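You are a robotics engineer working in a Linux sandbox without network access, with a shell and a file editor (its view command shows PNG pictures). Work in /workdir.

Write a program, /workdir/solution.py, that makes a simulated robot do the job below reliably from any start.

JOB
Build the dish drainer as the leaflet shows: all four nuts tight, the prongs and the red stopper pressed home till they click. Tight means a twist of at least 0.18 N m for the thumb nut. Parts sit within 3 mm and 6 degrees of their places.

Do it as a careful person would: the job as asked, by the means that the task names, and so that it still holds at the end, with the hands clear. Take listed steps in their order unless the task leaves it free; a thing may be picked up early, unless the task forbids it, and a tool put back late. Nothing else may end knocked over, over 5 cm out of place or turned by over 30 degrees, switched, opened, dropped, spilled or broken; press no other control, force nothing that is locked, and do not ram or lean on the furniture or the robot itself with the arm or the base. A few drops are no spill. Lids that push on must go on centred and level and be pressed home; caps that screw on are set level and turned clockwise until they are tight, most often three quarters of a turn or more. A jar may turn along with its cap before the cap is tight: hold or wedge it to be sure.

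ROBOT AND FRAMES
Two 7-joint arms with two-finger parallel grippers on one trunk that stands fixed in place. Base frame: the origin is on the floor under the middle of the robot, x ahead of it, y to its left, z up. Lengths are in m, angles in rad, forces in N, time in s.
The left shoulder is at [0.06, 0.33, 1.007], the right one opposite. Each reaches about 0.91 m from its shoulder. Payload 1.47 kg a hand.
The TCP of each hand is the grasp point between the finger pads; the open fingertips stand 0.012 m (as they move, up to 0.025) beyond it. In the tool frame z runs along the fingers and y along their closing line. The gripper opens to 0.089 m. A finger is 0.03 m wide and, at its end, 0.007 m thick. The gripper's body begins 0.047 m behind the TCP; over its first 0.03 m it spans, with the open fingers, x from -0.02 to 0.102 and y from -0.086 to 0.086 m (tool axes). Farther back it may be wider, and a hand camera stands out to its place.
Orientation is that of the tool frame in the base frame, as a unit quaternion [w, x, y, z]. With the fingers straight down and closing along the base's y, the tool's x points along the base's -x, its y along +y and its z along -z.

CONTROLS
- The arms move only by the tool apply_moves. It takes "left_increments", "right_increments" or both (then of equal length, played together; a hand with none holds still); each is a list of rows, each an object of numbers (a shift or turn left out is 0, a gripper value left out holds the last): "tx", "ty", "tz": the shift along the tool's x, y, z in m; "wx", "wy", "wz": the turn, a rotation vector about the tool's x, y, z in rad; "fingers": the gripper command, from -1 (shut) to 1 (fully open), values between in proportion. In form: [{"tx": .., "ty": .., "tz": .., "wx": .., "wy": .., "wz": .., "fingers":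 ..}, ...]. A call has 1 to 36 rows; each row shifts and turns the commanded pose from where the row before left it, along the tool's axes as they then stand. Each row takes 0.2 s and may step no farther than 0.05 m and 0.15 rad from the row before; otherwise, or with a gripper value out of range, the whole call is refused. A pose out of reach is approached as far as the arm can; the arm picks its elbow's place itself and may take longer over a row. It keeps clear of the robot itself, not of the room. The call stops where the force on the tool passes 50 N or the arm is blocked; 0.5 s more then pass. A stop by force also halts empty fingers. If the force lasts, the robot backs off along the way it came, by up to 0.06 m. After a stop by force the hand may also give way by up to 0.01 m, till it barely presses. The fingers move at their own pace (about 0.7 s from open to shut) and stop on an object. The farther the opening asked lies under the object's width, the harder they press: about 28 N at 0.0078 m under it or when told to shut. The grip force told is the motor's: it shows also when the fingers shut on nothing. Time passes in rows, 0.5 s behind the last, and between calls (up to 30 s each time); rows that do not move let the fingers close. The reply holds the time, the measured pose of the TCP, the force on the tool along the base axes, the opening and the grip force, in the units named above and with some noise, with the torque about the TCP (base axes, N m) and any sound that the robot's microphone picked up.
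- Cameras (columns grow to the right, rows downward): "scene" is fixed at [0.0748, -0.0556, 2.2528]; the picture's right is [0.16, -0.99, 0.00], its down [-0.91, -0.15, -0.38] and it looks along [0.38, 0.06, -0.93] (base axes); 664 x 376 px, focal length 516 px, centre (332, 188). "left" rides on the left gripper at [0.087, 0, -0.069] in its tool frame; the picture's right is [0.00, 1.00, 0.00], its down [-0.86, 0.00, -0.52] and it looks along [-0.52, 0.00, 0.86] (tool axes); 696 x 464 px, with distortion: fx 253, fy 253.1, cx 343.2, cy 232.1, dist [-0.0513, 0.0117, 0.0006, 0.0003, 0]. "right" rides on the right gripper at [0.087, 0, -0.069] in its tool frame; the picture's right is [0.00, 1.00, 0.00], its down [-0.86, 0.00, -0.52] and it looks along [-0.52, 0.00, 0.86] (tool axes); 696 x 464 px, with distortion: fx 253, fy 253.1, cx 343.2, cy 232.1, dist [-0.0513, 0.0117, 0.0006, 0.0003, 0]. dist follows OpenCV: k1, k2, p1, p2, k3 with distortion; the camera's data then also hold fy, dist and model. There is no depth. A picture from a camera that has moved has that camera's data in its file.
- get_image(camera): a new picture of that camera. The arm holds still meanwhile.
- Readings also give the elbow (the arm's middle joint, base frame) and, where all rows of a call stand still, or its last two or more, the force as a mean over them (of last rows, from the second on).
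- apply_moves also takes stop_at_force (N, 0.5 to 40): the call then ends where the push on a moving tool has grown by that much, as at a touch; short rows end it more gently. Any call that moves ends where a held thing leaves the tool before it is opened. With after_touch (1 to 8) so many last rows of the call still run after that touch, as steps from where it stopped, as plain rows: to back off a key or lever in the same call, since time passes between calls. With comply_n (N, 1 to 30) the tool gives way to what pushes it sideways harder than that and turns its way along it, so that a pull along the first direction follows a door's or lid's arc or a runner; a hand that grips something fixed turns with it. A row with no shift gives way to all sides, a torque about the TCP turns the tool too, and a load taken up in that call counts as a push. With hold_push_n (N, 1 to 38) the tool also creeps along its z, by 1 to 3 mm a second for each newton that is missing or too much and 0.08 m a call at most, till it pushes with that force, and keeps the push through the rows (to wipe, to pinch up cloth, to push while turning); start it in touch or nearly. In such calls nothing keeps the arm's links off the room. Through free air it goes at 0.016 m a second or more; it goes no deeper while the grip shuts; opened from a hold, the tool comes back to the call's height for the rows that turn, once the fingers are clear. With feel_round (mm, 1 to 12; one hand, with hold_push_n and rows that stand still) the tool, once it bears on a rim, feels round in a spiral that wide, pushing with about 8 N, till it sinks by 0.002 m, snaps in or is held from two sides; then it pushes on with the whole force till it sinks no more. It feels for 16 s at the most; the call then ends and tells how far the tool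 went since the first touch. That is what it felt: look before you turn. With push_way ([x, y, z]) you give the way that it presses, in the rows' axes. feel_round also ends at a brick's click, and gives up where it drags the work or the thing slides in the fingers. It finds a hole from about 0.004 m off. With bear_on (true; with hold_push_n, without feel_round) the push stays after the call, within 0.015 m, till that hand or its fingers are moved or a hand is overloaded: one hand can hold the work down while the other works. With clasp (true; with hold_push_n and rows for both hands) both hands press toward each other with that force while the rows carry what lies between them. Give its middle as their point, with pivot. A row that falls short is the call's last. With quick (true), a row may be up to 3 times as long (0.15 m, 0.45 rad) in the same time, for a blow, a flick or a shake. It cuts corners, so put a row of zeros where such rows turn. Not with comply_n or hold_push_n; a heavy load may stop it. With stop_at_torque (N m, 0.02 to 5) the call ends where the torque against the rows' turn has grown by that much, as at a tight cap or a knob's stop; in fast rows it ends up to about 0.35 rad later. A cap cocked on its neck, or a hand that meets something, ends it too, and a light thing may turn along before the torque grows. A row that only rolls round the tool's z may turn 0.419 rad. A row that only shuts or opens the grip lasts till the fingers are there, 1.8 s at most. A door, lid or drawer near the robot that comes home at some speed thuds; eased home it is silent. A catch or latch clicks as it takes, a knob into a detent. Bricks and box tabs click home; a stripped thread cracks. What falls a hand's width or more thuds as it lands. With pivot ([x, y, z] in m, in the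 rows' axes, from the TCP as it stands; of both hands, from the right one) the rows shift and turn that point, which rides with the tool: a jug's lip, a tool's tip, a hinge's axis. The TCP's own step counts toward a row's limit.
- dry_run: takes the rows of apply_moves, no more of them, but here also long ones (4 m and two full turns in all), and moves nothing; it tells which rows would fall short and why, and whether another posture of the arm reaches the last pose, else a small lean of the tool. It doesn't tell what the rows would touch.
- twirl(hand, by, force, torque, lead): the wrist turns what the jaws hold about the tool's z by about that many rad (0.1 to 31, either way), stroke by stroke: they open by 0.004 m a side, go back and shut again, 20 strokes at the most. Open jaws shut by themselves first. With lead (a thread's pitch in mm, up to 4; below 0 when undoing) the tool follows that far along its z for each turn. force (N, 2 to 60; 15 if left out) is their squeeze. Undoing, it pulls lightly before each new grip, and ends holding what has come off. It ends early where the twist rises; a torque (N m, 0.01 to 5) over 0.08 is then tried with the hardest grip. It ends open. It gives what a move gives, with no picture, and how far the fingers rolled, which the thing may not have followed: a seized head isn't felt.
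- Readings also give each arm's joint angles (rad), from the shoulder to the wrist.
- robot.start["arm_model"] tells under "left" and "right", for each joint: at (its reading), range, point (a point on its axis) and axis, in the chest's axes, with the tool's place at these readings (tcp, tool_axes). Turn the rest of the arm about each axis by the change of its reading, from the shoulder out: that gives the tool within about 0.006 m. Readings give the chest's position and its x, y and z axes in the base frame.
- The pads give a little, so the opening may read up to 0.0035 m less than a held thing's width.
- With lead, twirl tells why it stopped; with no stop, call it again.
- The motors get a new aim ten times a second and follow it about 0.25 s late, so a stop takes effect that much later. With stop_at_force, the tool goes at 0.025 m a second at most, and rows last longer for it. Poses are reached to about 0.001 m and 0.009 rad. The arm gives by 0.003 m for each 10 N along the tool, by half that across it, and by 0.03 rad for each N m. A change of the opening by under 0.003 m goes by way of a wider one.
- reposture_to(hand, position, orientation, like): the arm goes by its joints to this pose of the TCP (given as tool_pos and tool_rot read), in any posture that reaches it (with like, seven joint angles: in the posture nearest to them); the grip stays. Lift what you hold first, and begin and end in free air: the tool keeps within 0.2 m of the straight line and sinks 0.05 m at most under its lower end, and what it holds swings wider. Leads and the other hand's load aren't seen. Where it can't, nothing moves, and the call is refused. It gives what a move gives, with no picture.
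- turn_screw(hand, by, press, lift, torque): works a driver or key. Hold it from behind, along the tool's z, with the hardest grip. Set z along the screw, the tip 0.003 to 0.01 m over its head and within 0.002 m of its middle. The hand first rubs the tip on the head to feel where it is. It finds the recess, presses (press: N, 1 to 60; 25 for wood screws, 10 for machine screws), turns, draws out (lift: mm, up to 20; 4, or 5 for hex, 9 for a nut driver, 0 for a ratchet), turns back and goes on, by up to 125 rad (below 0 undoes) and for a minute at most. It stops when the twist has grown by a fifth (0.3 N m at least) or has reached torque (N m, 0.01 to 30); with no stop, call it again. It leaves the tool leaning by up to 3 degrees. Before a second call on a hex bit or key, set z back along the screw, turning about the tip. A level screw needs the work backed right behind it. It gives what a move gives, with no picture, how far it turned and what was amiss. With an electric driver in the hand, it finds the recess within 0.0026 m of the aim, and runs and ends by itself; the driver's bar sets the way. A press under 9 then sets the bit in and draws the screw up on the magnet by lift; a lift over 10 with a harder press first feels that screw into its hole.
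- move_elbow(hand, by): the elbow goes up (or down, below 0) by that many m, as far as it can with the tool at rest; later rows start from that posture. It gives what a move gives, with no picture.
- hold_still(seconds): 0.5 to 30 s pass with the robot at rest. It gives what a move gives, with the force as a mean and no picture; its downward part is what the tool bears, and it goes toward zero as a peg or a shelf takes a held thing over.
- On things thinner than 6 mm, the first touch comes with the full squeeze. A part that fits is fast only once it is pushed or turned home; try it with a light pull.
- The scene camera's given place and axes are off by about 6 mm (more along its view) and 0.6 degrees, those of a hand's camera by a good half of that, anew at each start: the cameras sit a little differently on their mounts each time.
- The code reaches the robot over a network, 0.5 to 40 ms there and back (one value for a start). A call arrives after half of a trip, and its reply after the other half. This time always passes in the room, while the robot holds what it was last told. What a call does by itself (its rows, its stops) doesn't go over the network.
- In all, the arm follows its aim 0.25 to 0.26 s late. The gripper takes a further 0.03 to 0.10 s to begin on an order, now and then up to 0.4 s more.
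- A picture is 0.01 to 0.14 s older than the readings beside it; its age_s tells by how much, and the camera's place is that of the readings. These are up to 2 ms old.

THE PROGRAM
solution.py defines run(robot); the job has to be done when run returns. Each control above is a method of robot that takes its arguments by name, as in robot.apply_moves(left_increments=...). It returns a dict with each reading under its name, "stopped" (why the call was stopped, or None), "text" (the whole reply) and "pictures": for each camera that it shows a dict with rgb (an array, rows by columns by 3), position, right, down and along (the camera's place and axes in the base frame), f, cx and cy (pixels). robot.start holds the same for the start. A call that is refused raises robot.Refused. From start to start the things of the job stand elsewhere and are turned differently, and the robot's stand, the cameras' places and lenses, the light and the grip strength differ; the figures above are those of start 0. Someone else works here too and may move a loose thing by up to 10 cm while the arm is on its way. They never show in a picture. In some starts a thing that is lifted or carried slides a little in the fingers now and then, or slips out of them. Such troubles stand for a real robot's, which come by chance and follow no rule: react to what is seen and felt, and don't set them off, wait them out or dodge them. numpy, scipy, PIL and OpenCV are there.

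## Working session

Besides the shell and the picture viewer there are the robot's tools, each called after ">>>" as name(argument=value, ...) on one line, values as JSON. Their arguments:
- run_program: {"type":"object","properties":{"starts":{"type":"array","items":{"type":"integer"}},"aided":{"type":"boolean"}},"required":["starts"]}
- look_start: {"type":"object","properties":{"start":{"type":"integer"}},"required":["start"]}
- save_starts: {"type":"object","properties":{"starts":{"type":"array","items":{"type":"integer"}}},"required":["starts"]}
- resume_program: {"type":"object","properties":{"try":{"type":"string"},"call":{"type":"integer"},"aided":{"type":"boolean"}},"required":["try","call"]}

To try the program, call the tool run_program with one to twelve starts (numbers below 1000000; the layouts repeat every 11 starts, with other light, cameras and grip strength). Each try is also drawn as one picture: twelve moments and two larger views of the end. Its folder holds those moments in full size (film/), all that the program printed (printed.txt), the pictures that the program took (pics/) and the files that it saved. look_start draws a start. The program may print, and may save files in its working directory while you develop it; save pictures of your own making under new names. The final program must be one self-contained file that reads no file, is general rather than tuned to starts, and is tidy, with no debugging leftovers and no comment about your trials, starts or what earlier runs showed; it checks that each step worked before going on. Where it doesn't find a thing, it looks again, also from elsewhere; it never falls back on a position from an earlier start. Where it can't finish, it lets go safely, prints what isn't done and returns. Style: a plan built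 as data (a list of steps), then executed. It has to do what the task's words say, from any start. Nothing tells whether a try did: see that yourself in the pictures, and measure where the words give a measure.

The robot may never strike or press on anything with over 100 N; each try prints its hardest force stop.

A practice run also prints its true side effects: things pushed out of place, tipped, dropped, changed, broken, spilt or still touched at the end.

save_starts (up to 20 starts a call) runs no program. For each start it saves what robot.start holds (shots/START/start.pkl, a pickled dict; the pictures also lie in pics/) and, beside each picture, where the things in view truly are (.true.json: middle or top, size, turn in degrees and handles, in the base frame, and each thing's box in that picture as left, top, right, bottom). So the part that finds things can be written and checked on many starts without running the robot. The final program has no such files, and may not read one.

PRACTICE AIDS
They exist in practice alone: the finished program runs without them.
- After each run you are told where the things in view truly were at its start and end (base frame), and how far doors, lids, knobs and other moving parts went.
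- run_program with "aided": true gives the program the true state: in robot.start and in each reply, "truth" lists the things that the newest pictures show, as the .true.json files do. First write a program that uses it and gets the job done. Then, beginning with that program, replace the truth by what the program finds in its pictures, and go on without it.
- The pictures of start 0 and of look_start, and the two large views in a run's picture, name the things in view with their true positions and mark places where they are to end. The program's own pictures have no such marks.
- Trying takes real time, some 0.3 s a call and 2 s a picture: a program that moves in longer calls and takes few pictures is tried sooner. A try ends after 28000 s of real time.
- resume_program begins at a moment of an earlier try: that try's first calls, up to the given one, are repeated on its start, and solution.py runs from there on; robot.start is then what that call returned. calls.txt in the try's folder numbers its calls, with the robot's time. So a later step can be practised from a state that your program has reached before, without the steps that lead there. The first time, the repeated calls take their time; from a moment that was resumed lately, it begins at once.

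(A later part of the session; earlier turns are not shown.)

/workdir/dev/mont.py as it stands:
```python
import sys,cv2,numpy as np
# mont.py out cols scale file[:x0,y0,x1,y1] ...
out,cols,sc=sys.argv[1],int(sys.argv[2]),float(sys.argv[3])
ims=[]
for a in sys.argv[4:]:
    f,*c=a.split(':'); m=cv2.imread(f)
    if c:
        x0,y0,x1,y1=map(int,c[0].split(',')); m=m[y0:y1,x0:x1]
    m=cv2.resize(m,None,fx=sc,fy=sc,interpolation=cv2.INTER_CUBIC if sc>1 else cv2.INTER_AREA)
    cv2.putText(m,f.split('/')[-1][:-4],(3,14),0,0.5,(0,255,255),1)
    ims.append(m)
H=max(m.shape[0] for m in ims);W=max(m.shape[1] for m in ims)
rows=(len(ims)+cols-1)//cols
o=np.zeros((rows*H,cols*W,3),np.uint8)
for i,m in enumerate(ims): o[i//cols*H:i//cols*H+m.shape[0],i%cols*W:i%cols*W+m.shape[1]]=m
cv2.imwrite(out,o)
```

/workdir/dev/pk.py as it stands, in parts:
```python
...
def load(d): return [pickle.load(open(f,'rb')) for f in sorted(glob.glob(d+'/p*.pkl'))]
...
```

>>> run_program(starts=[110,111,112,113,114,115,116,117,118,119,120], aided=true)

```text
start 110: the program ran to its end; ended at 64 s after 36 calls; force stops 0; side effects: none; picture: runs/009_start110/film.png
truly, at the start (base frame, m): drainer base middle [0.584, -0.036, 0.764], turned -177.0 degrees; beech rail middle [0.595, 0.25, 0.752], turned 0.0 degrees; beech rail middle [0.595, 0.305, 0.752], turned 0.0 degrees; plate hoop middle [0.67, -0.217, 0.791], turned -90.0 degrees; plate hoop middle [0.67, -0.254, 0.791], turned -90.0 degrees; plate hoop middle [0.67, -0.292, 0.791], turned -90.0 degrees; plate hoop middle [0.67, -0.33, 0.791], turned -90.0 degrees; plate hoop middle [0.67, -0.368, 0.791], turned -90.0 degrees; plate hoop middle [0.67, -0.406, 0.791], turned -90.0 degrees; cutlery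 cup middle [0.538, -0.287, 0.788], turned -19.0 degrees; cutlery cup middle [0.69, -0.469, 0.784], turned 4.0 degrees; thumb nut middle [0.575, 0.15, 0.748], turned -174.0 degrees; thumb nut middle [0.884, 0.334, 0.748], turned 58.0 degrees; thumb nut middle [0.513, 0.131, 0.748], turned -117.0 degrees; thumb nut middle [0.453, 0.158, 0.748], turned 57.0 degrees; glass prong middle [0.507, 0.532, 0.783], turned 154.0 degrees
truly, at the end (base frame, m): drainer base middle [0.584, -0.036, 0.764], turned -177.0 degrees; beech rail middle [0.595, 0.25, 0.752], turned 0.0 degrees; beech rail middle [0.595, 0.305, 0.752], turned 0.0 degrees; plate hoop middle [0.67, -0.217, 0.791], turned -90.0 degrees; plate hoop middle [0.67, -0.254, 0.791], turned -90.0 degrees; plate hoop middle [0.67, -0.292, 0.791], turned -90.0 degrees; plate hoop middle [0.67, -0.33, 0.791], turned -90.0 degrees; plate hoop middle [0.67, -0.368, 0.791], turned -90.0 degrees; plate hoop middle [0.67, -0.406, 0.791], turned -90.0 degrees; cutlery cup middle [0.538, -0.287, 0.788], turned -19.0 degrees; cutlery cup middle [0.69, -0.469, 0.784], turned 4.0 degrees; thumb nut middle [0.575, 0.15, 0.748], turned -174.0 degrees; thumb nut middle [0.884, 0.334, 0.748], turned 58.0 degrees; thumb nut middle [0.513, 0.131, 0.748], turned -117.0 degrees; thumb nut middle [0.453, 0.158, 0.748], turned 57.0 degrees; glass prong middle [0.507, 0.532, 0.783], turned 154.0 degrees

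start 111: the program ran to its end; ended at 66 s after 36 calls; force stops 0; side effects: none; picture: runs/009_start111/film.png
truly, at the start (base frame, m): drainer base middle [0.699, -0.097, 0.764], turned -89.0 degrees; beech rail middle [0.645, 0.15, 0.752], turned 0.0 degrees; beech rail middle [0.645, 0.205, 0.752], turned 0.0 degrees; plate hoop middle [0.72, -0.316, 0.791], turned -90.0 degrees; plate hoop middle [0.72, -0.355, 0.791], turned -90.0 degrees; plate hoop middle [0.72, -0.392, 0.791], turned -90.0 degrees; plate hoop middle [0.72, -0.431, 0.791], turned -90.0 degrees; plate hoop middle [0.72, -0.468, 0.791], turned -90.0 degrees; plate hoop middle [0.72, -0.506, 0.791], turned -90.0 degrees; cutlery cup middle [0.783, -0.604, 0.784], turned -87.0 degrees; cutlery cup middle [0.522, -0.481, 0.788], turned 103.0 degrees; thumb nut middle [0.521, 0.283, 0.752], turned -70.0 degrees; thumb nut middle [0.834, 0.335, 0.748], turned -48.0 degrees; thumb nut middle [0.574, 0.268, 0.752], turned -95.0 degrees; thumb nut middle [0.504, 0.397, 0.748], turned 154.0 degrees; glass prong middle [0.486, -0.065, 0.783], turned 179.0 degrees
truly, at the end (base frame, m): drainer base middle [0.699, -0.097, 0.764], turned -89.0 degrees; beech rail middle [0.645, 0.15, 0.752], turned 0.0 degrees; beech rail middle [0.645, 0.205, 0.752], turned 0.0 degrees; plate hoop middle [0.72, -0.316, 0.791], turned -90.0 degrees; plate hoop middle [0.72, -0.355, 0.791], turned -90.0 degrees; plate hoop middle [0.72, -0.392, 0.791], turned -90.0 degrees; plate hoop middle [0.72, -0.431, 0.791], turned -90.0 degrees; plate hoop middle [0.72, -0.468, 0.791], turned -90.0 degrees; plate hoop middle [0.72, -0.506, 0.791], turned -90.0 degrees; cutlery cup middle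 [0.783, -0.604, 0.784], turned -87.0 degrees; cutlery cup middle [0.522, -0.481, 0.788], turned 103.0 degrees; thumb nut middle [0.521, 0.283, 0.752], turned -70.0 degrees; thumb nut middle [0.834, 0.335, 0.748], turned -48.0 degrees; thumb nut middle [0.574, 0.268, 0.752], turned -95.0 degrees; thumb nut middle [0.504, 0.397, 0.748], turned 154.0 degrees; glass prong middle [0.486, -0.065, 0.783], turned 179.0 degrees

start 112: the program ran to its end; ended at 65 s after 36 calls; force stops 0; side effects: tea towel was pushed out of place; picture: runs/009_start112/film.png
truly, at the start (base frame, m): drainer base middle [0.535, 0.057, 0.764], turned -93.0 degrees; beech rail middle [0.545, 0.3, 0.752], turned 0.0 degrees; beech rail middle [0.545, 0.355, 0.752], turned 0.0 degrees; plate hoop middle [0.62, -0.166, 0.791], turned -90.0 degrees; plate hoop middle [0.62, -0.205, 0.791], turned -90.0 degrees; plate hoop middle [0.62, -0.243, 0.791], turned -90.0 degrees; plate hoop middle [0.62, -0.281, 0.791], turned -90.0 degrees; plate hoop middle [0.62, -0.318, 0.791], turned -90.0 degrees; plate hoop middle [0.62, -0.356, 0.791], turned -90.0 degrees; cutlery cup middle [0.544, -0.461, 0.784], turned -151.0 degrees; cutlery cup middle [0.854, -0.268, 0.784], turned -172.0 degrees; thumb nut middle [0.467, 0.468, 0.752], turned 51.0 degrees; thumb nut middle [0.738, 0.289, 0.748], turned -149.0 degrees; thumb nut middle [0.804, 0.437, 0.748], turned -145.0 degrees; thumb nut middle [0.518, 0.491, 0.752], turned 72.0 degrees; glass prong middle [0.369, 0.266, 0.783], turned 130.0 degrees
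truly, at the end (base frame, m): drainer base middle [0.535, 0.057, 0.764], turned -93.0 degrees; beech rail middle [0.545, 0.3, 0.752], turned 0.0 degrees; beech rail middle [0.545, 0.355, 0.752], turned 0.0 degrees; plate hoop middle [0.62, -0.166, 0.791], turned -90.0 degrees; plate hoop middle [0.62, -0.205, 0.791], turned -90.0 degrees; plate hoop middle [0.62, -0.243, 0.791], turned -90.0 degrees; plate hoop middle [0.62, -0.281, 0.791], turned -90.0 degrees; plate hoop middle [0.62, -0.318, 0.791], turned -90.0 degrees; plate hoop middle [0.62, -0.356, 0.791], turned -90.0 degrees; cutlery cup middle [0.544, -0.461, 0.784], turned -151.0 degrees; cutlery cup middle [0.854, -0.268, 0.784], turned -172.0 degrees; thumb nut middle [0.467, 0.468, 0.752], turned 51.0 degrees; thumb nut middle [0.738, 0.289, 0.748], turned -149.0 degrees; thumb nut middle [0.804, 0.437, 0.748], turned -145.0 degrees; glass prong middle [0.369, 0.266, 0.783], turned 130.0 degrees; glass prong middle [0.6, 0.544, 0.783], turned 167.0 degrees

start 113: the program ran to its end; ended at 62 s after 36 calls; force stops 0; side effects: none; picture: runs/009_start113/film.png
truly, at the start (base frame, m): drainer base middle [0.484, -0.002, 0.764], turned 6.0 degrees; beech rail middle [0.495, 0.2, 0.752], turned 0.0 degrees; beech rail middle [0.495, 0.255, 0.752], turned 0.0 degrees; plate hoop middle [0.59, -0.26, 0.791], turned -93.0 degrees; plate hoop middle [0.588, -0.298, 0.791], turned -93.0 degrees; plate hoop middle [0.586, -0.336, 0.791], turned -93.0 degrees; plate hoop middle [0.585, -0.374, 0.791], turned -93.0 degrees; plate hoop middle [0.583, -0.412, 0.791], turned -93.0 degrees; plate hoop middle [0.581, -0.45, 0.791], turned -93.0 degrees; cutlery cup middle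 [0.475, -0.344, 0.788], turned 178.0 degrees; cutlery cup middle [0.548, -0.562, 0.784], turned 170.0 degrees; thumb nut middle [0.525, 0.473, 0.748], turned 13.0 degrees; thumb nut middle [0.663, 0.397, 0.748], turned 151.0 degrees; thumb nut middle [0.367, 0.312, 0.752], turned 84.0 degrees; thumb nut middle [0.501, 0.385, 0.752], turned -142.0 degrees; glass prong middle [0.628, 0.3, 0.787], turned 91.0 degrees
truly, at the end (base frame, m): drainer base middle [0.484, -0.002, 0.764], turned 6.0 degrees; beech rail middle [0.495, 0.2, 0.752], turned 0.0 degrees; beech rail middle [0.495, 0.255, 0.752], turned 0.0 degrees; plate hoop middle [0.59, -0.26, 0.791], turned -93.0 degrees; plate hoop middle [0.588, -0.298, 0.791], turned -93.0 degrees; plate hoop middle [0.586, -0.336, 0.791], turned -93.0 degrees; plate hoop middle [0.585, -0.374, 0.791], turned -93.0 degrees; plate hoop middle [0.583, -0.412, 0.791], turned -93.0 degrees; plate hoop middle [0.581, -0.45, 0.791], turned -93.0 degrees; cutlery cup middle [0.475, -0.344, 0.788], turned 178.0 degrees; cutlery cup middle [0.548, -0.562, 0.784], turned 170.0 degrees; thumb nut middle [0.525, 0.473, 0.748], turned 13.0 degrees; thumb nut middle [0.663, 0.397, 0.748], turned 151.0 degrees; thumb nut middle [0.367, 0.312, 0.752], turned 84.0 degrees; thumb nut middle [0.501, 0.385, 0.752], turned -142.0 degrees; glass prong middle [0.628, 0.3, 0.787], turned 91.0 degrees

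start 114: the program ran to its end; ended at 62 s after 36 calls; force stops 0; side effects: none; picture: runs/009_start114/film.png
truly, at the start (base frame, m): drainer base middle [0.682, 0.02, 0.764], turned -90.0 degrees; beech rail middle [0.645, 0.25, 0.752], turned 0.0 degrees; beech rail middle [0.645, 0.305, 0.752], turned 0.0 degrees; plate hoop middle [0.72, -0.217, 0.791], turned -90.0 degrees; plate hoop middle [0.72, -0.255, 0.791], turned -90.0 degrees; plate hoop middle [0.72, -0.293, 0.791], turned -90.0 degrees; plate hoop middle [0.72, -0.331, 0.791], turned -90.0 degrees; plate hoop middle [0.72, -0.369, 0.791], turned -90.0 degrees; plate hoop middle [0.72, -0.407, 0.791], turned -90.0 degrees; cutlery cup middle [0.504, -0.112, 0.784], turned -4.0 degrees; cutlery cup middle [0.612, -0.27, 0.788], turned 148.0 degrees; thumb nut middle [0.673, 0.433, 0.752], turned -29.0 degrees; thumb nut middle [0.469, 0.266, 0.748], turned 145.0 degrees; thumb nut middle [0.56, 0.375, 0.752], turned -53.0 degrees; thumb nut middle [0.655, 0.378, 0.752], turned 90.0 degrees; glass prong middle [0.462, 0.383, 0.783], turned -117.0 degrees
truly, at the end (base frame, m): drainer base middle [0.682, 0.02, 0.764], turned -90.0 degrees; beech rail middle [0.645, 0.25, 0.752], turned 0.0 degrees; beech rail middle [0.645, 0.305, 0.752], turned 0.0 degrees; plate hoop middle [0.72, -0.217, 0.791], turned -90.0 degrees; plate hoop middle [0.72, -0.255, 0.791], turned -90.0 degrees; plate hoop middle [0.72, -0.293, 0.791], turned -90.0 degrees; plate hoop middle [0.72, -0.331, 0.791], turned -90.0 degrees; plate hoop middle [0.72, -0.369, 0.791], turned -90.0 degrees; plate hoop middle [0.72, -0.407, 0.791], turned -90.0 degrees; cutlery cup middle [0.504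, -0.112, 0.784], turned -4.0 degrees; cutlery cup middle [0.612, -0.27, 0.788], turned 148.0 degrees; thumb nut middle [0.673, 0.433, 0.752], turned -29.0 degrees; thumb nut middle [0.469, 0.266, 0.748], turned 145.0 degrees; thumb nut middle [0.56, 0.375, 0.752], turned -53.0 degrees; thumb nut middle [0.655, 0.378, 0.752], turned 90.0 degrees; glass prong middle [0.462, 0.383, 0.783], turned -117.0 degrees

start 115: the program ran to its end; ended at 63 s after 36 calls; force stops 0; side effects: none; picture: runs/009_start115/film.png
truly, at the start (base frame, m): drainer base middle [0.562, 0.059, 0.764], turned -87.0 degrees; beech rail middle [0.545, 0.3, 0.752], turned 0.0 degrees; beech rail middle [0.545, 0.355, 0.752], turned 0.0 degrees; plate hoop middle [0.62, -0.166, 0.791], turned -90.0 degrees; plate hoop middle [0.62, -0.205, 0.791], turned -90.0 degrees; plate hoop middle [0.62, -0.243, 0.791], turned -90.0 degrees; plate hoop middle [0.62, -0.281, 0.791], turned -90.0 degrees; plate hoop middle [0.62, -0.318, 0.791], turned -90.0 degrees; plate hoop middle [0.62, -0.356, 0.791], turned -90.0 degrees; cutlery cup middle [0.589, -0.459, 0.784], turned 168.0 degrees; cutlery cup middle [0.388, 0.136, 0.784], turned 90.0 degrees; thumb nut middle [0.527, 0.591, 0.748], turned 121.0 degrees; thumb nut middle [0.769, 0.349, 0.748], turned 48.0 degrees; thumb nut middle [0.629, 0.454, 0.752], turned -36.0 degrees; thumb nut middle [0.664, 0.403, 0.752], turned 151.0 degrees; glass prong middle [0.474, 0.586, 0.783], turned 65.0 degrees
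truly, at the end (base frame, m): drainer base middle [0.562, 0.059, 0.764], turned -87.0 degrees; beech rail middle [0.545, 0.3, 0.752], turned 0.0 degrees; beech rail middle [0.545, 0.355, 0.752], turned 0.0 degrees; plate hoop middle [0.62, -0.166, 0.791], turned -90.0 degrees; plate hoop middle [0.62, -0.205, 0.791], turned -90.0 degrees; plate hoop middle [0.62, -0.243, 0.791], turned -90.0 degrees; plate hoop middle [0.62, -0.281, 0.791], turned -90.0 degrees; plate hoop middle [0.62, -0.318, 0.791], turned -90.0 degrees; plate hoop middle [0.62, -0.356, 0.791], turned -90.0 degrees; cutlery cup middle [0.589, -0.459, 0.784], turned 168.0 degrees; cutlery cup middle [0.388, 0.136, 0.784], turned 90.0 degrees; thumb nut middle [0.527, 0.591, 0.748], turned 121.0 degrees; thumb nut middle [0.769, 0.349, 0.748], turned 48.0 degrees; thumb nut middle [0.629, 0.454, 0.752], turned -36.0 degrees; thumb nut middle [0.664, 0.403, 0.752], turned 151.0 degrees; glass prong middle [0.474, 0.586, 0.783], turned 65.0 degrees

start 116: the program ran to its end; ended at 65 s after 36 calls; force stops 0; side effects: none; picture: runs/009_start116/film.png
truly, at the start (base frame, m): drainer base middle [0.635, -0.038, 0.764], turned -87.0 degrees; beech rail middle [0.595, 0.2, 0.752], turned 0.0 degrees; beech rail middle [0.595, 0.255, 0.752], turned 0.0 degrees; plate hoop middle [0.67, -0.266, 0.791], turned -90.0 degrees; plate hoop middle [0.67, -0.304, 0.791], turned -90.0 degrees; plate hoop middle [0.67, -0.343, 0.791], turned -90.0 degrees; plate hoop middle [0.67, -0.381, 0.791], turned -90.0 degrees; plate hoop middle [0.67, -0.418, 0.791], turned -90.0 degrees; plate hoop middle [0.67, -0.456, 0.791], turned -90.0 degrees; cutlery cup middle [0.554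, -0.279, 0.788], turned 8.0 degrees; cutlery cup middle [0.447, -0.128, 0.784], turned 4.0 degrees; thumb nut middle [0.64, 0.463, 0.748], turned 127.0 degrees; thumb nut middle [0.478, 0.337, 0.752], turned 110.0 degrees; thumb nut middle [0.808, 0.345, 0.748], turned 177.0 degrees; thumb nut middle [0.491, 0.388, 0.752], turned 115.0 degrees; glass prong middle [0.628, 0.321, 0.787], turned -178.0 degrees
truly, at the end (base frame, m): drainer base middle [0.635, -0.038, 0.764], turned -87.0 degrees; beech rail middle [0.595, 0.2, 0.752], turned 0.0 degrees; beech rail middle [0.595, 0.255, 0.752], turned 0.0 degrees; plate hoop middle [0.67, -0.266, 0.791], turned -90.0 degrees; plate hoop middle [0.67, -0.304, 0.791], turned -90.0 degrees; plate hoop middle [0.67, -0.343, 0.791], turned -90.0 degrees; plate hoop middle [0.67, -0.381, 0.791], turned -90.0 degrees; plate hoop middle [0.67, -0.418, 0.791], turned -90.0 degrees; plate hoop middle [0.67, -0.456, 0.791], turned -90.0 degrees; cutlery cup middle [0.554, -0.279, 0.788], turned 8.0 degrees; cutlery cup middle [0.447, -0.128, 0.784], turned 4.0 degrees; thumb nut middle [0.64, 0.463, 0.748], turned 127.0 degrees; thumb nut middle [0.478, 0.337, 0.752], turned 110.0 degrees; thumb nut middle [0.808, 0.345, 0.748], turned 177.0 degrees; thumb nut middle [0.491, 0.388, 0.752], turned 115.0 degrees; glass prong middle [0.628, 0.321, 0.787], turned -178.0 degrees

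start 117: the program ran to its end; ended at 65 s after 36 calls; force stops 0; side effects: none; picture: runs/009_start117/film.png
truly, at the start (base frame, m): drainer base middle [0.448, 0.062, 0.764], turned -89.0 degrees; beech rail middle [0.395, 0.3, 0.752], turned 0.0 degrees; beech rail middle [0.395, 0.355, 0.752], turned 0.0 degrees; plate hoop middle [0.47, -0.166, 0.791], turned -90.0 degrees; plate hoop middle [0.47, -0.205, 0.791], turned -90.0 degrees; plate hoop middle [0.47, -0.243, 0.791], turned -90.0 degrees; plate hoop middle [0.47, -0.281, 0.791], turned -90.0 degrees; plate hoop middle [0.47, -0.318, 0.791], turned -90.0 degrees; plate hoop middle [0.47, -0.356, 0.791], turned -90.0 degrees; cutlery cup middle [0.529, -0.443, 0.784], turned 177.0 degrees; cutlery cup middle [0.352, -0.269, 0.788], turned -169.0 degrees; thumb nut middle [0.363, 0.413, 0.752], turned -44.0 degrees; thumb nut middle [0.675, 0.434, 0.748], turned 108.0 degrees; thumb nut middle [0.21, 0.205, 0.748], turned -88.0 degrees; glass prong middle [0.219, 0.353, 0.783], turned -17.0 degrees; glass prong middle [0.424, 0.493, 0.787], turned 125.0 degrees
truly, at the end (base frame, m): drainer base middle [0.448, 0.062, 0.764], turned -89.0 degrees; beech rail middle [0.395, 0.3, 0.752], turned 0.0 degrees; beech rail middle [0.395, 0.355, 0.752], turned 0.0 degrees; plate hoop middle [0.47, -0.166, 0.791], turned -90.0 degrees; plate hoop middle [0.47, -0.205, 0.791], turned -90.0 degrees; plate hoop middle [0.47, -0.243, 0.791], turned -90.0 degrees; plate hoop middle [0.47, -0.281, 0.791], turned -90.0 degrees; plate hoop middle [0.47, -0.318, 0.791], turned -90.0 degrees; plate hoop middle [0.47, -0.356, 0.791], turned -90.0 degrees; cutlery cup middle [0.529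, -0.443, 0.784], turned 177.0 degrees; cutlery cup middle [0.352, -0.269, 0.788], turned -169.0 degrees; thumb nut middle [0.363, 0.413, 0.752], turned -44.0 degrees; thumb nut middle [0.675, 0.434, 0.748], turned 108.0 degrees; thumb nut middle [0.21, 0.205, 0.748], turned -88.0 degrees; thumb nut middle [0.265, 0.582, 0.748], turned -57.0 degrees; glass prong middle [0.219, 0.353, 0.783], turned -17.0 degrees

start 118: the program ran to its end; ended at 64 s after 36 calls; force stops 0; side effects: none; picture: runs/009_start118/film.png
truly, at the start (base frame, m): drainer base middle [0.593, 0.051, 0.764], turned -89.0 degrees; beech rail middle [0.545, 0.3, 0.752], turned 0.0 degrees; beech rail middle [0.545, 0.355, 0.752], turned 0.0 degrees; plate hoop middle [0.62, -0.166, 0.791], turned -90.0 degrees; plate hoop middle [0.62, -0.205, 0.791], turned -90.0 degrees; plate hoop middle [0.62, -0.243, 0.791], turned -90.0 degrees; plate hoop middle [0.62, -0.281, 0.791], turned -90.0 degrees; plate hoop middle [0.62, -0.318, 0.791], turned -90.0 degrees; plate hoop middle [0.62, -0.356, 0.791], turned -90.0 degrees; cutlery cup middle [0.398, 0.049, 0.784], turned -14.0 degrees; cutlery cup middle [0.584, -0.438, 0.784], turned -67.0 degrees; thumb nut middle [0.375, 0.33, 0.748], turned 71.0 degrees; thumb nut middle [0.504, 0.445, 0.752], turned -54.0 degrees; thumb nut middle [0.417, 0.161, 0.748], turned -75.0 degrees; thumb nut middle [0.596, 0.576, 0.748], turned 51.0 degrees; glass prong middle [0.569, 0.485, 0.787], turned -4.0 degrees
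truly, at the end (base frame, m): drainer base middle [0.593, 0.051, 0.764], turned -89.0 degrees; beech rail middle [0.545, 0.3, 0.752], turned 0.0 degrees; beech rail middle [0.545, 0.355, 0.752], turned 0.0 degrees; plate hoop middle [0.62, -0.166, 0.791], turned -90.0 degrees; plate hoop middle [0.62, -0.205, 0.791], turned -90.0 degrees; plate hoop middle [0.62, -0.243, 0.791], turned -90.0 degrees; plate hoop middle [0.62, -0.281, 0.791], turned -90.0 degrees; plate hoop middle [0.62, -0.318, 0.791], turned -90.0 degrees; plate hoop middle [0.62, -0.356, 0.791], turned -90.0 degrees; cutlery cup middle [0.398, 0.049, 0.784], turned -14.0 degrees; cutlery cup middle [0.584, -0.438, 0.784], turned -67.0 degrees; thumb nut middle [0.375, 0.33, 0.748], turned 71.0 degrees; thumb nut middle [0.504, 0.445, 0.752], turned -54.0 degrees; thumb nut middle [0.417, 0.161, 0.748], turned -75.0 degrees; thumb nut middle [0.596, 0.576, 0.748], turned 51.0 degrees; glass prong middle [0.569, 0.485, 0.787], turned -4.0 degrees

start 119: the program ran to its end; ended at 64 s after 36 calls; force stops 0; side effects: none; picture: runs/009_start119/film.png
truly, at the start (base frame, m): drainer base middle [0.678, 0.055, 0.764], turned -87.0 degrees; beech rail middle [0.645, 0.3, 0.752], turned 0.0 degrees; beech rail middle [0.645, 0.355, 0.752], turned 0.0 degrees; plate hoop middle [0.724, -0.181, 0.791], turned -91.0 degrees; plate hoop middle [0.723, -0.219, 0.791], turned -91.0 degrees; plate hoop middle [0.723, -0.257, 0.791], turned -91.0 degrees; plate hoop middle [0.723, -0.295, 0.791], turned -91.0 degrees; plate hoop middle [0.722, -0.333, 0.791], turned -91.0 degrees; plate hoop middle [0.722, -0.371, 0.791], turned -91.0 degrees; cutlery cup middle [0.491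, -0.004, 0.784], turned 14.0 degrees; cutlery cup middle [0.605, -0.222, 0.788], turned -50.0 degrees; thumb nut middle [0.497, 0.114, 0.748], turned -5.0 degrees; thumb nut middle [0.501, 0.215, 0.748], turned 97.0 degrees; thumb nut middle [0.459, 0.421, 0.748], turned -38.0 degrees; thumb nut middle [0.675, 0.438, 0.752], turned -81.0 degrees; glass prong middle [0.517, 0.569, 0.783], turned -74.0 degrees
truly, at the end (base frame, m): drainer base middle [0.678, 0.055, 0.764], turned -87.0 degrees; beech rail middle [0.645, 0.3, 0.752], turned 0.0 degrees; beech rail middle [0.645, 0.355, 0.752], turned 0.0 degrees; plate hoop middle [0.724, -0.181, 0.791], turned -91.0 degrees; plate hoop middle [0.723, -0.219, 0.791], turned -91.0 degrees; plate hoop middle [0.723, -0.257, 0.791], turned -91.0 degrees; plate hoop middle [0.723, -0.295, 0.791], turned -91.0 degrees; plate hoop middle [0.722, -0.333, 0.791], turned -91.0 degrees; plate hoop middle [0.722, -0.371, 0.791], turned -91.0 degrees; cutlery cup middle [0.491, -0.004, 0.784], turned 14.0 degrees; cutlery cup middle [0.605, -0.222, 0.788], turned -50.0 degrees; thumb nut middle [0.497, 0.114, 0.748], turned -5.0 degrees; thumb nut middle [0.501, 0.215, 0.748], turned 97.0 degrees; thumb nut middle [0.459, 0.421, 0.748], turned -38.0 degrees; thumb nut middle [0.675, 0.438, 0.752], turned -81.0 degrees; glass prong middle [0.517, 0.569, 0.783], turned -74.0 degrees

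start 120: the program ran to its end; ended at 63 s after 36 calls; force stops 0; side effects: none; picture: runs/009_start120/film.png
truly, at the start (base frame, m): drainer base middle [0.647, 0.001, 0.764], turned -89.0 degrees; beech rail middle [0.583, 0.298, 0.752], turned -176.0 degrees; beech rail middle [0.415, 0.308, 0.748], turned 93.0 degrees; plate hoop middle [0.67, -0.217, 0.791], turned -90.0 degrees; plate hoop middle [0.67, -0.255, 0.791], turned -90.0 degrees; plate hoop middle [0.67, -0.293, 0.791], turned -90.0 degrees; plate hoop middle [0.67, -0.331, 0.791], turned -90.0 degrees; plate hoop middle [0.67, -0.369, 0.791], turned -90.0 degrees; plate hoop middle [0.67, -0.407, 0.791], turned -90.0 degrees; cutlery cup middle [0.538, -0.488, 0.784], turned 143.0 degrees; cutlery cup middle [0.442, -0.021, 0.784], turned -18.0 degrees; thumb nut middle [0.679, 0.376, 0.752], turned 65.0 degrees; thumb nut middle [0.471, 0.245, 0.752], turned 149.0 degrees; thumb nut middle [0.626, 0.511, 0.748], turned -16.0 degrees; thumb nut middle [0.678, 0.427, 0.752], turned -60.0 degrees; glass prong middle [0.84, 0.324, 0.783], turned 119.0 degrees
truly, at the end (base frame, m): drainer base middle [0.647, 0.001, 0.764], turned -89.0 degrees; beech rail middle [0.583, 0.298, 0.752], turned -176.0 degrees; beech rail middle [0.415, 0.308, 0.748], turned 93.0 degrees; plate hoop middle [0.67, -0.217, 0.791], turned -90.0 degrees; plate hoop middle [0.67, -0.255, 0.791], turned -90.0 degrees; plate hoop middle [0.67, -0.293, 0.791], turned -90.0 degrees; plate hoop middle [0.67, -0.331, 0.791], turned -90.0 degrees; plate hoop middle [0.67, -0.369, 0.791], turned -90.0 degrees; plate hoop middle [0.67, -0.407, 0.791], turned -90.0 degrees; cutlery cup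 middle [0.538, -0.488, 0.784], turned 143.0 degrees; cutlery cup middle [0.442, -0.021, 0.784], turned -18.0 degrees; thumb nut middle [0.679, 0.376, 0.752], turned 65.0 degrees; thumb nut middle [0.471, 0.245, 0.752], turned 149.0 degrees; thumb nut middle [0.626, 0.511, 0.748], turned -16.0 degrees; thumb nut middle [0.678, 0.427, 0.752], turned -60.0 degrees; glass prong middle [0.84, 0.324, 0.783], turned 119.0 degrees
```

```bash
cd /workdir && head -4 runs/009_start112/log.txt | cut -c1-150; grep -h real runs/009*/log.txt | tr '\n' ' '; grep -c -E "STOP|reach" runs/009*/log.txt | tr '\n' ' '; ls runs/009_start112/film; python - <<'E'
import pickle,numpy as np
for s in range(20):
    S=pickle.load(open(f'/workdir/shots/{s}/start.pkl','rb'))
    if s<11 or s==13: print(s,S['right_tool_pos'],S['right_joint angles'][6],S['left_joint angles'][6],S['chest position'])
E
python dev/mont.py tmp/m.png 3 0.8 runs/009_start112/pics/000_scene.png runs/009_start112/pics/000_right.png $(ls runs/009_start112/film/* | sed -n '1p;2p;8p;12p')
```

```text
   #1 l apply 22 t 5.0 [ 330.2  399.2 1069.7] F [-0.3, 0.7, 0.0] Tz 0.01 w 88.8 0.0 j [ 0.6 -0.5 -0.4 -0.4]   
   #2 r apply 30 t 11.5 [ 329.8 -399.7 1069.8] F [0.3, -0.5, 0.4] Tz 0.01 w 88.9 0.0 j [ 0.1 -0.2 -0.1 -0.7]   
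   #3 l apply 6 t 13.3 [ 419.9  360.3 1068.7] F [-0.3, -0.7, 0.1] Tz -0.02 w 88.8 0.0 j [ 0.5 -0.5 -0.2  0.1]   
   #4 pic left
real 93.263023853302 real 115.96557307243347 real 103.22526431083679 real 83.51500988006592 real 83.1522364616394 real 83.47710251808167 real 84.8102638721466 real 85.17677927017212 real 85.55472087860107 real 99.28245568275452 real 84.83271813392639 runs/009_start110/log.txt:0 runs/009_start111/log.txt:0 runs/009_start112/log.txt:0 runs/009_start113/log.txt:0 runs/009_start114/log.txt:0 runs/009_start115/log.txt:0 runs/009_start116/log.txt:0 runs/009_start117/log.txt:0 runs/009_start118/log.txt:0 runs/009_start119/log.txt:0 runs/009_start120/log.txt:0 00_0s.png
01_12s.png
02_17s.png
03_23s.png
04_30s.png
05_38s.png
06_38s.png
07_44s.png
08_50s.png
09_57s.png
10_65s.png
11_65s.png
0 [0.2714, -0.5339, 0.9988] 2.335 -2.649 [0.0001, -0.0001, 1.0071]
1 [0.2471, -0.5564, 1.0763] 2.325 -2.688 [-0.0, 0.0001, 1.007]
2 [0.2967, -0.5039, 1.1764] 2.435 -2.869 [0.0, -0.0002, 1.007]
3 [0.4171, -0.2005, 1.0207] -2.417 -2.417 [-0.0001, 0.0001, 1.0068]
4 [0.4452, -0.1264, 1.0008] -2.627 -2.747 [0.0002, 0.0001, 1.0072]
5 [0.445, -0.1271, 1.0539] -2.616 -2.705 [-0.0, -0.0, 1.0069]
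6 [0.2715, -0.5338, 1.0354] 2.402 -2.719 [0.0, -0.0001, 1.007]
7 [0.3866, -0.0616, 1.0863] -2.464 -2.803 [-0.0, 0.0002, 1.007]
8 [0.4543, -0.0889, 1.0043] -2.597 -2.58 [0.0003, 0.0003, 1.0068]
9 [0.276, -0.529, 1.1842] 2.398 -2.726 [-0.0001, 0.0002, 1.0069]
10 [0.4457, -0.1251, 1.0034] -2.625 -2.719 [0.0, -0.0001, 1.007]
13 [0.449, -0.1119, 1.0001] -2.627 -2.693 [-0.0, -0.0001, 1.0071]
```

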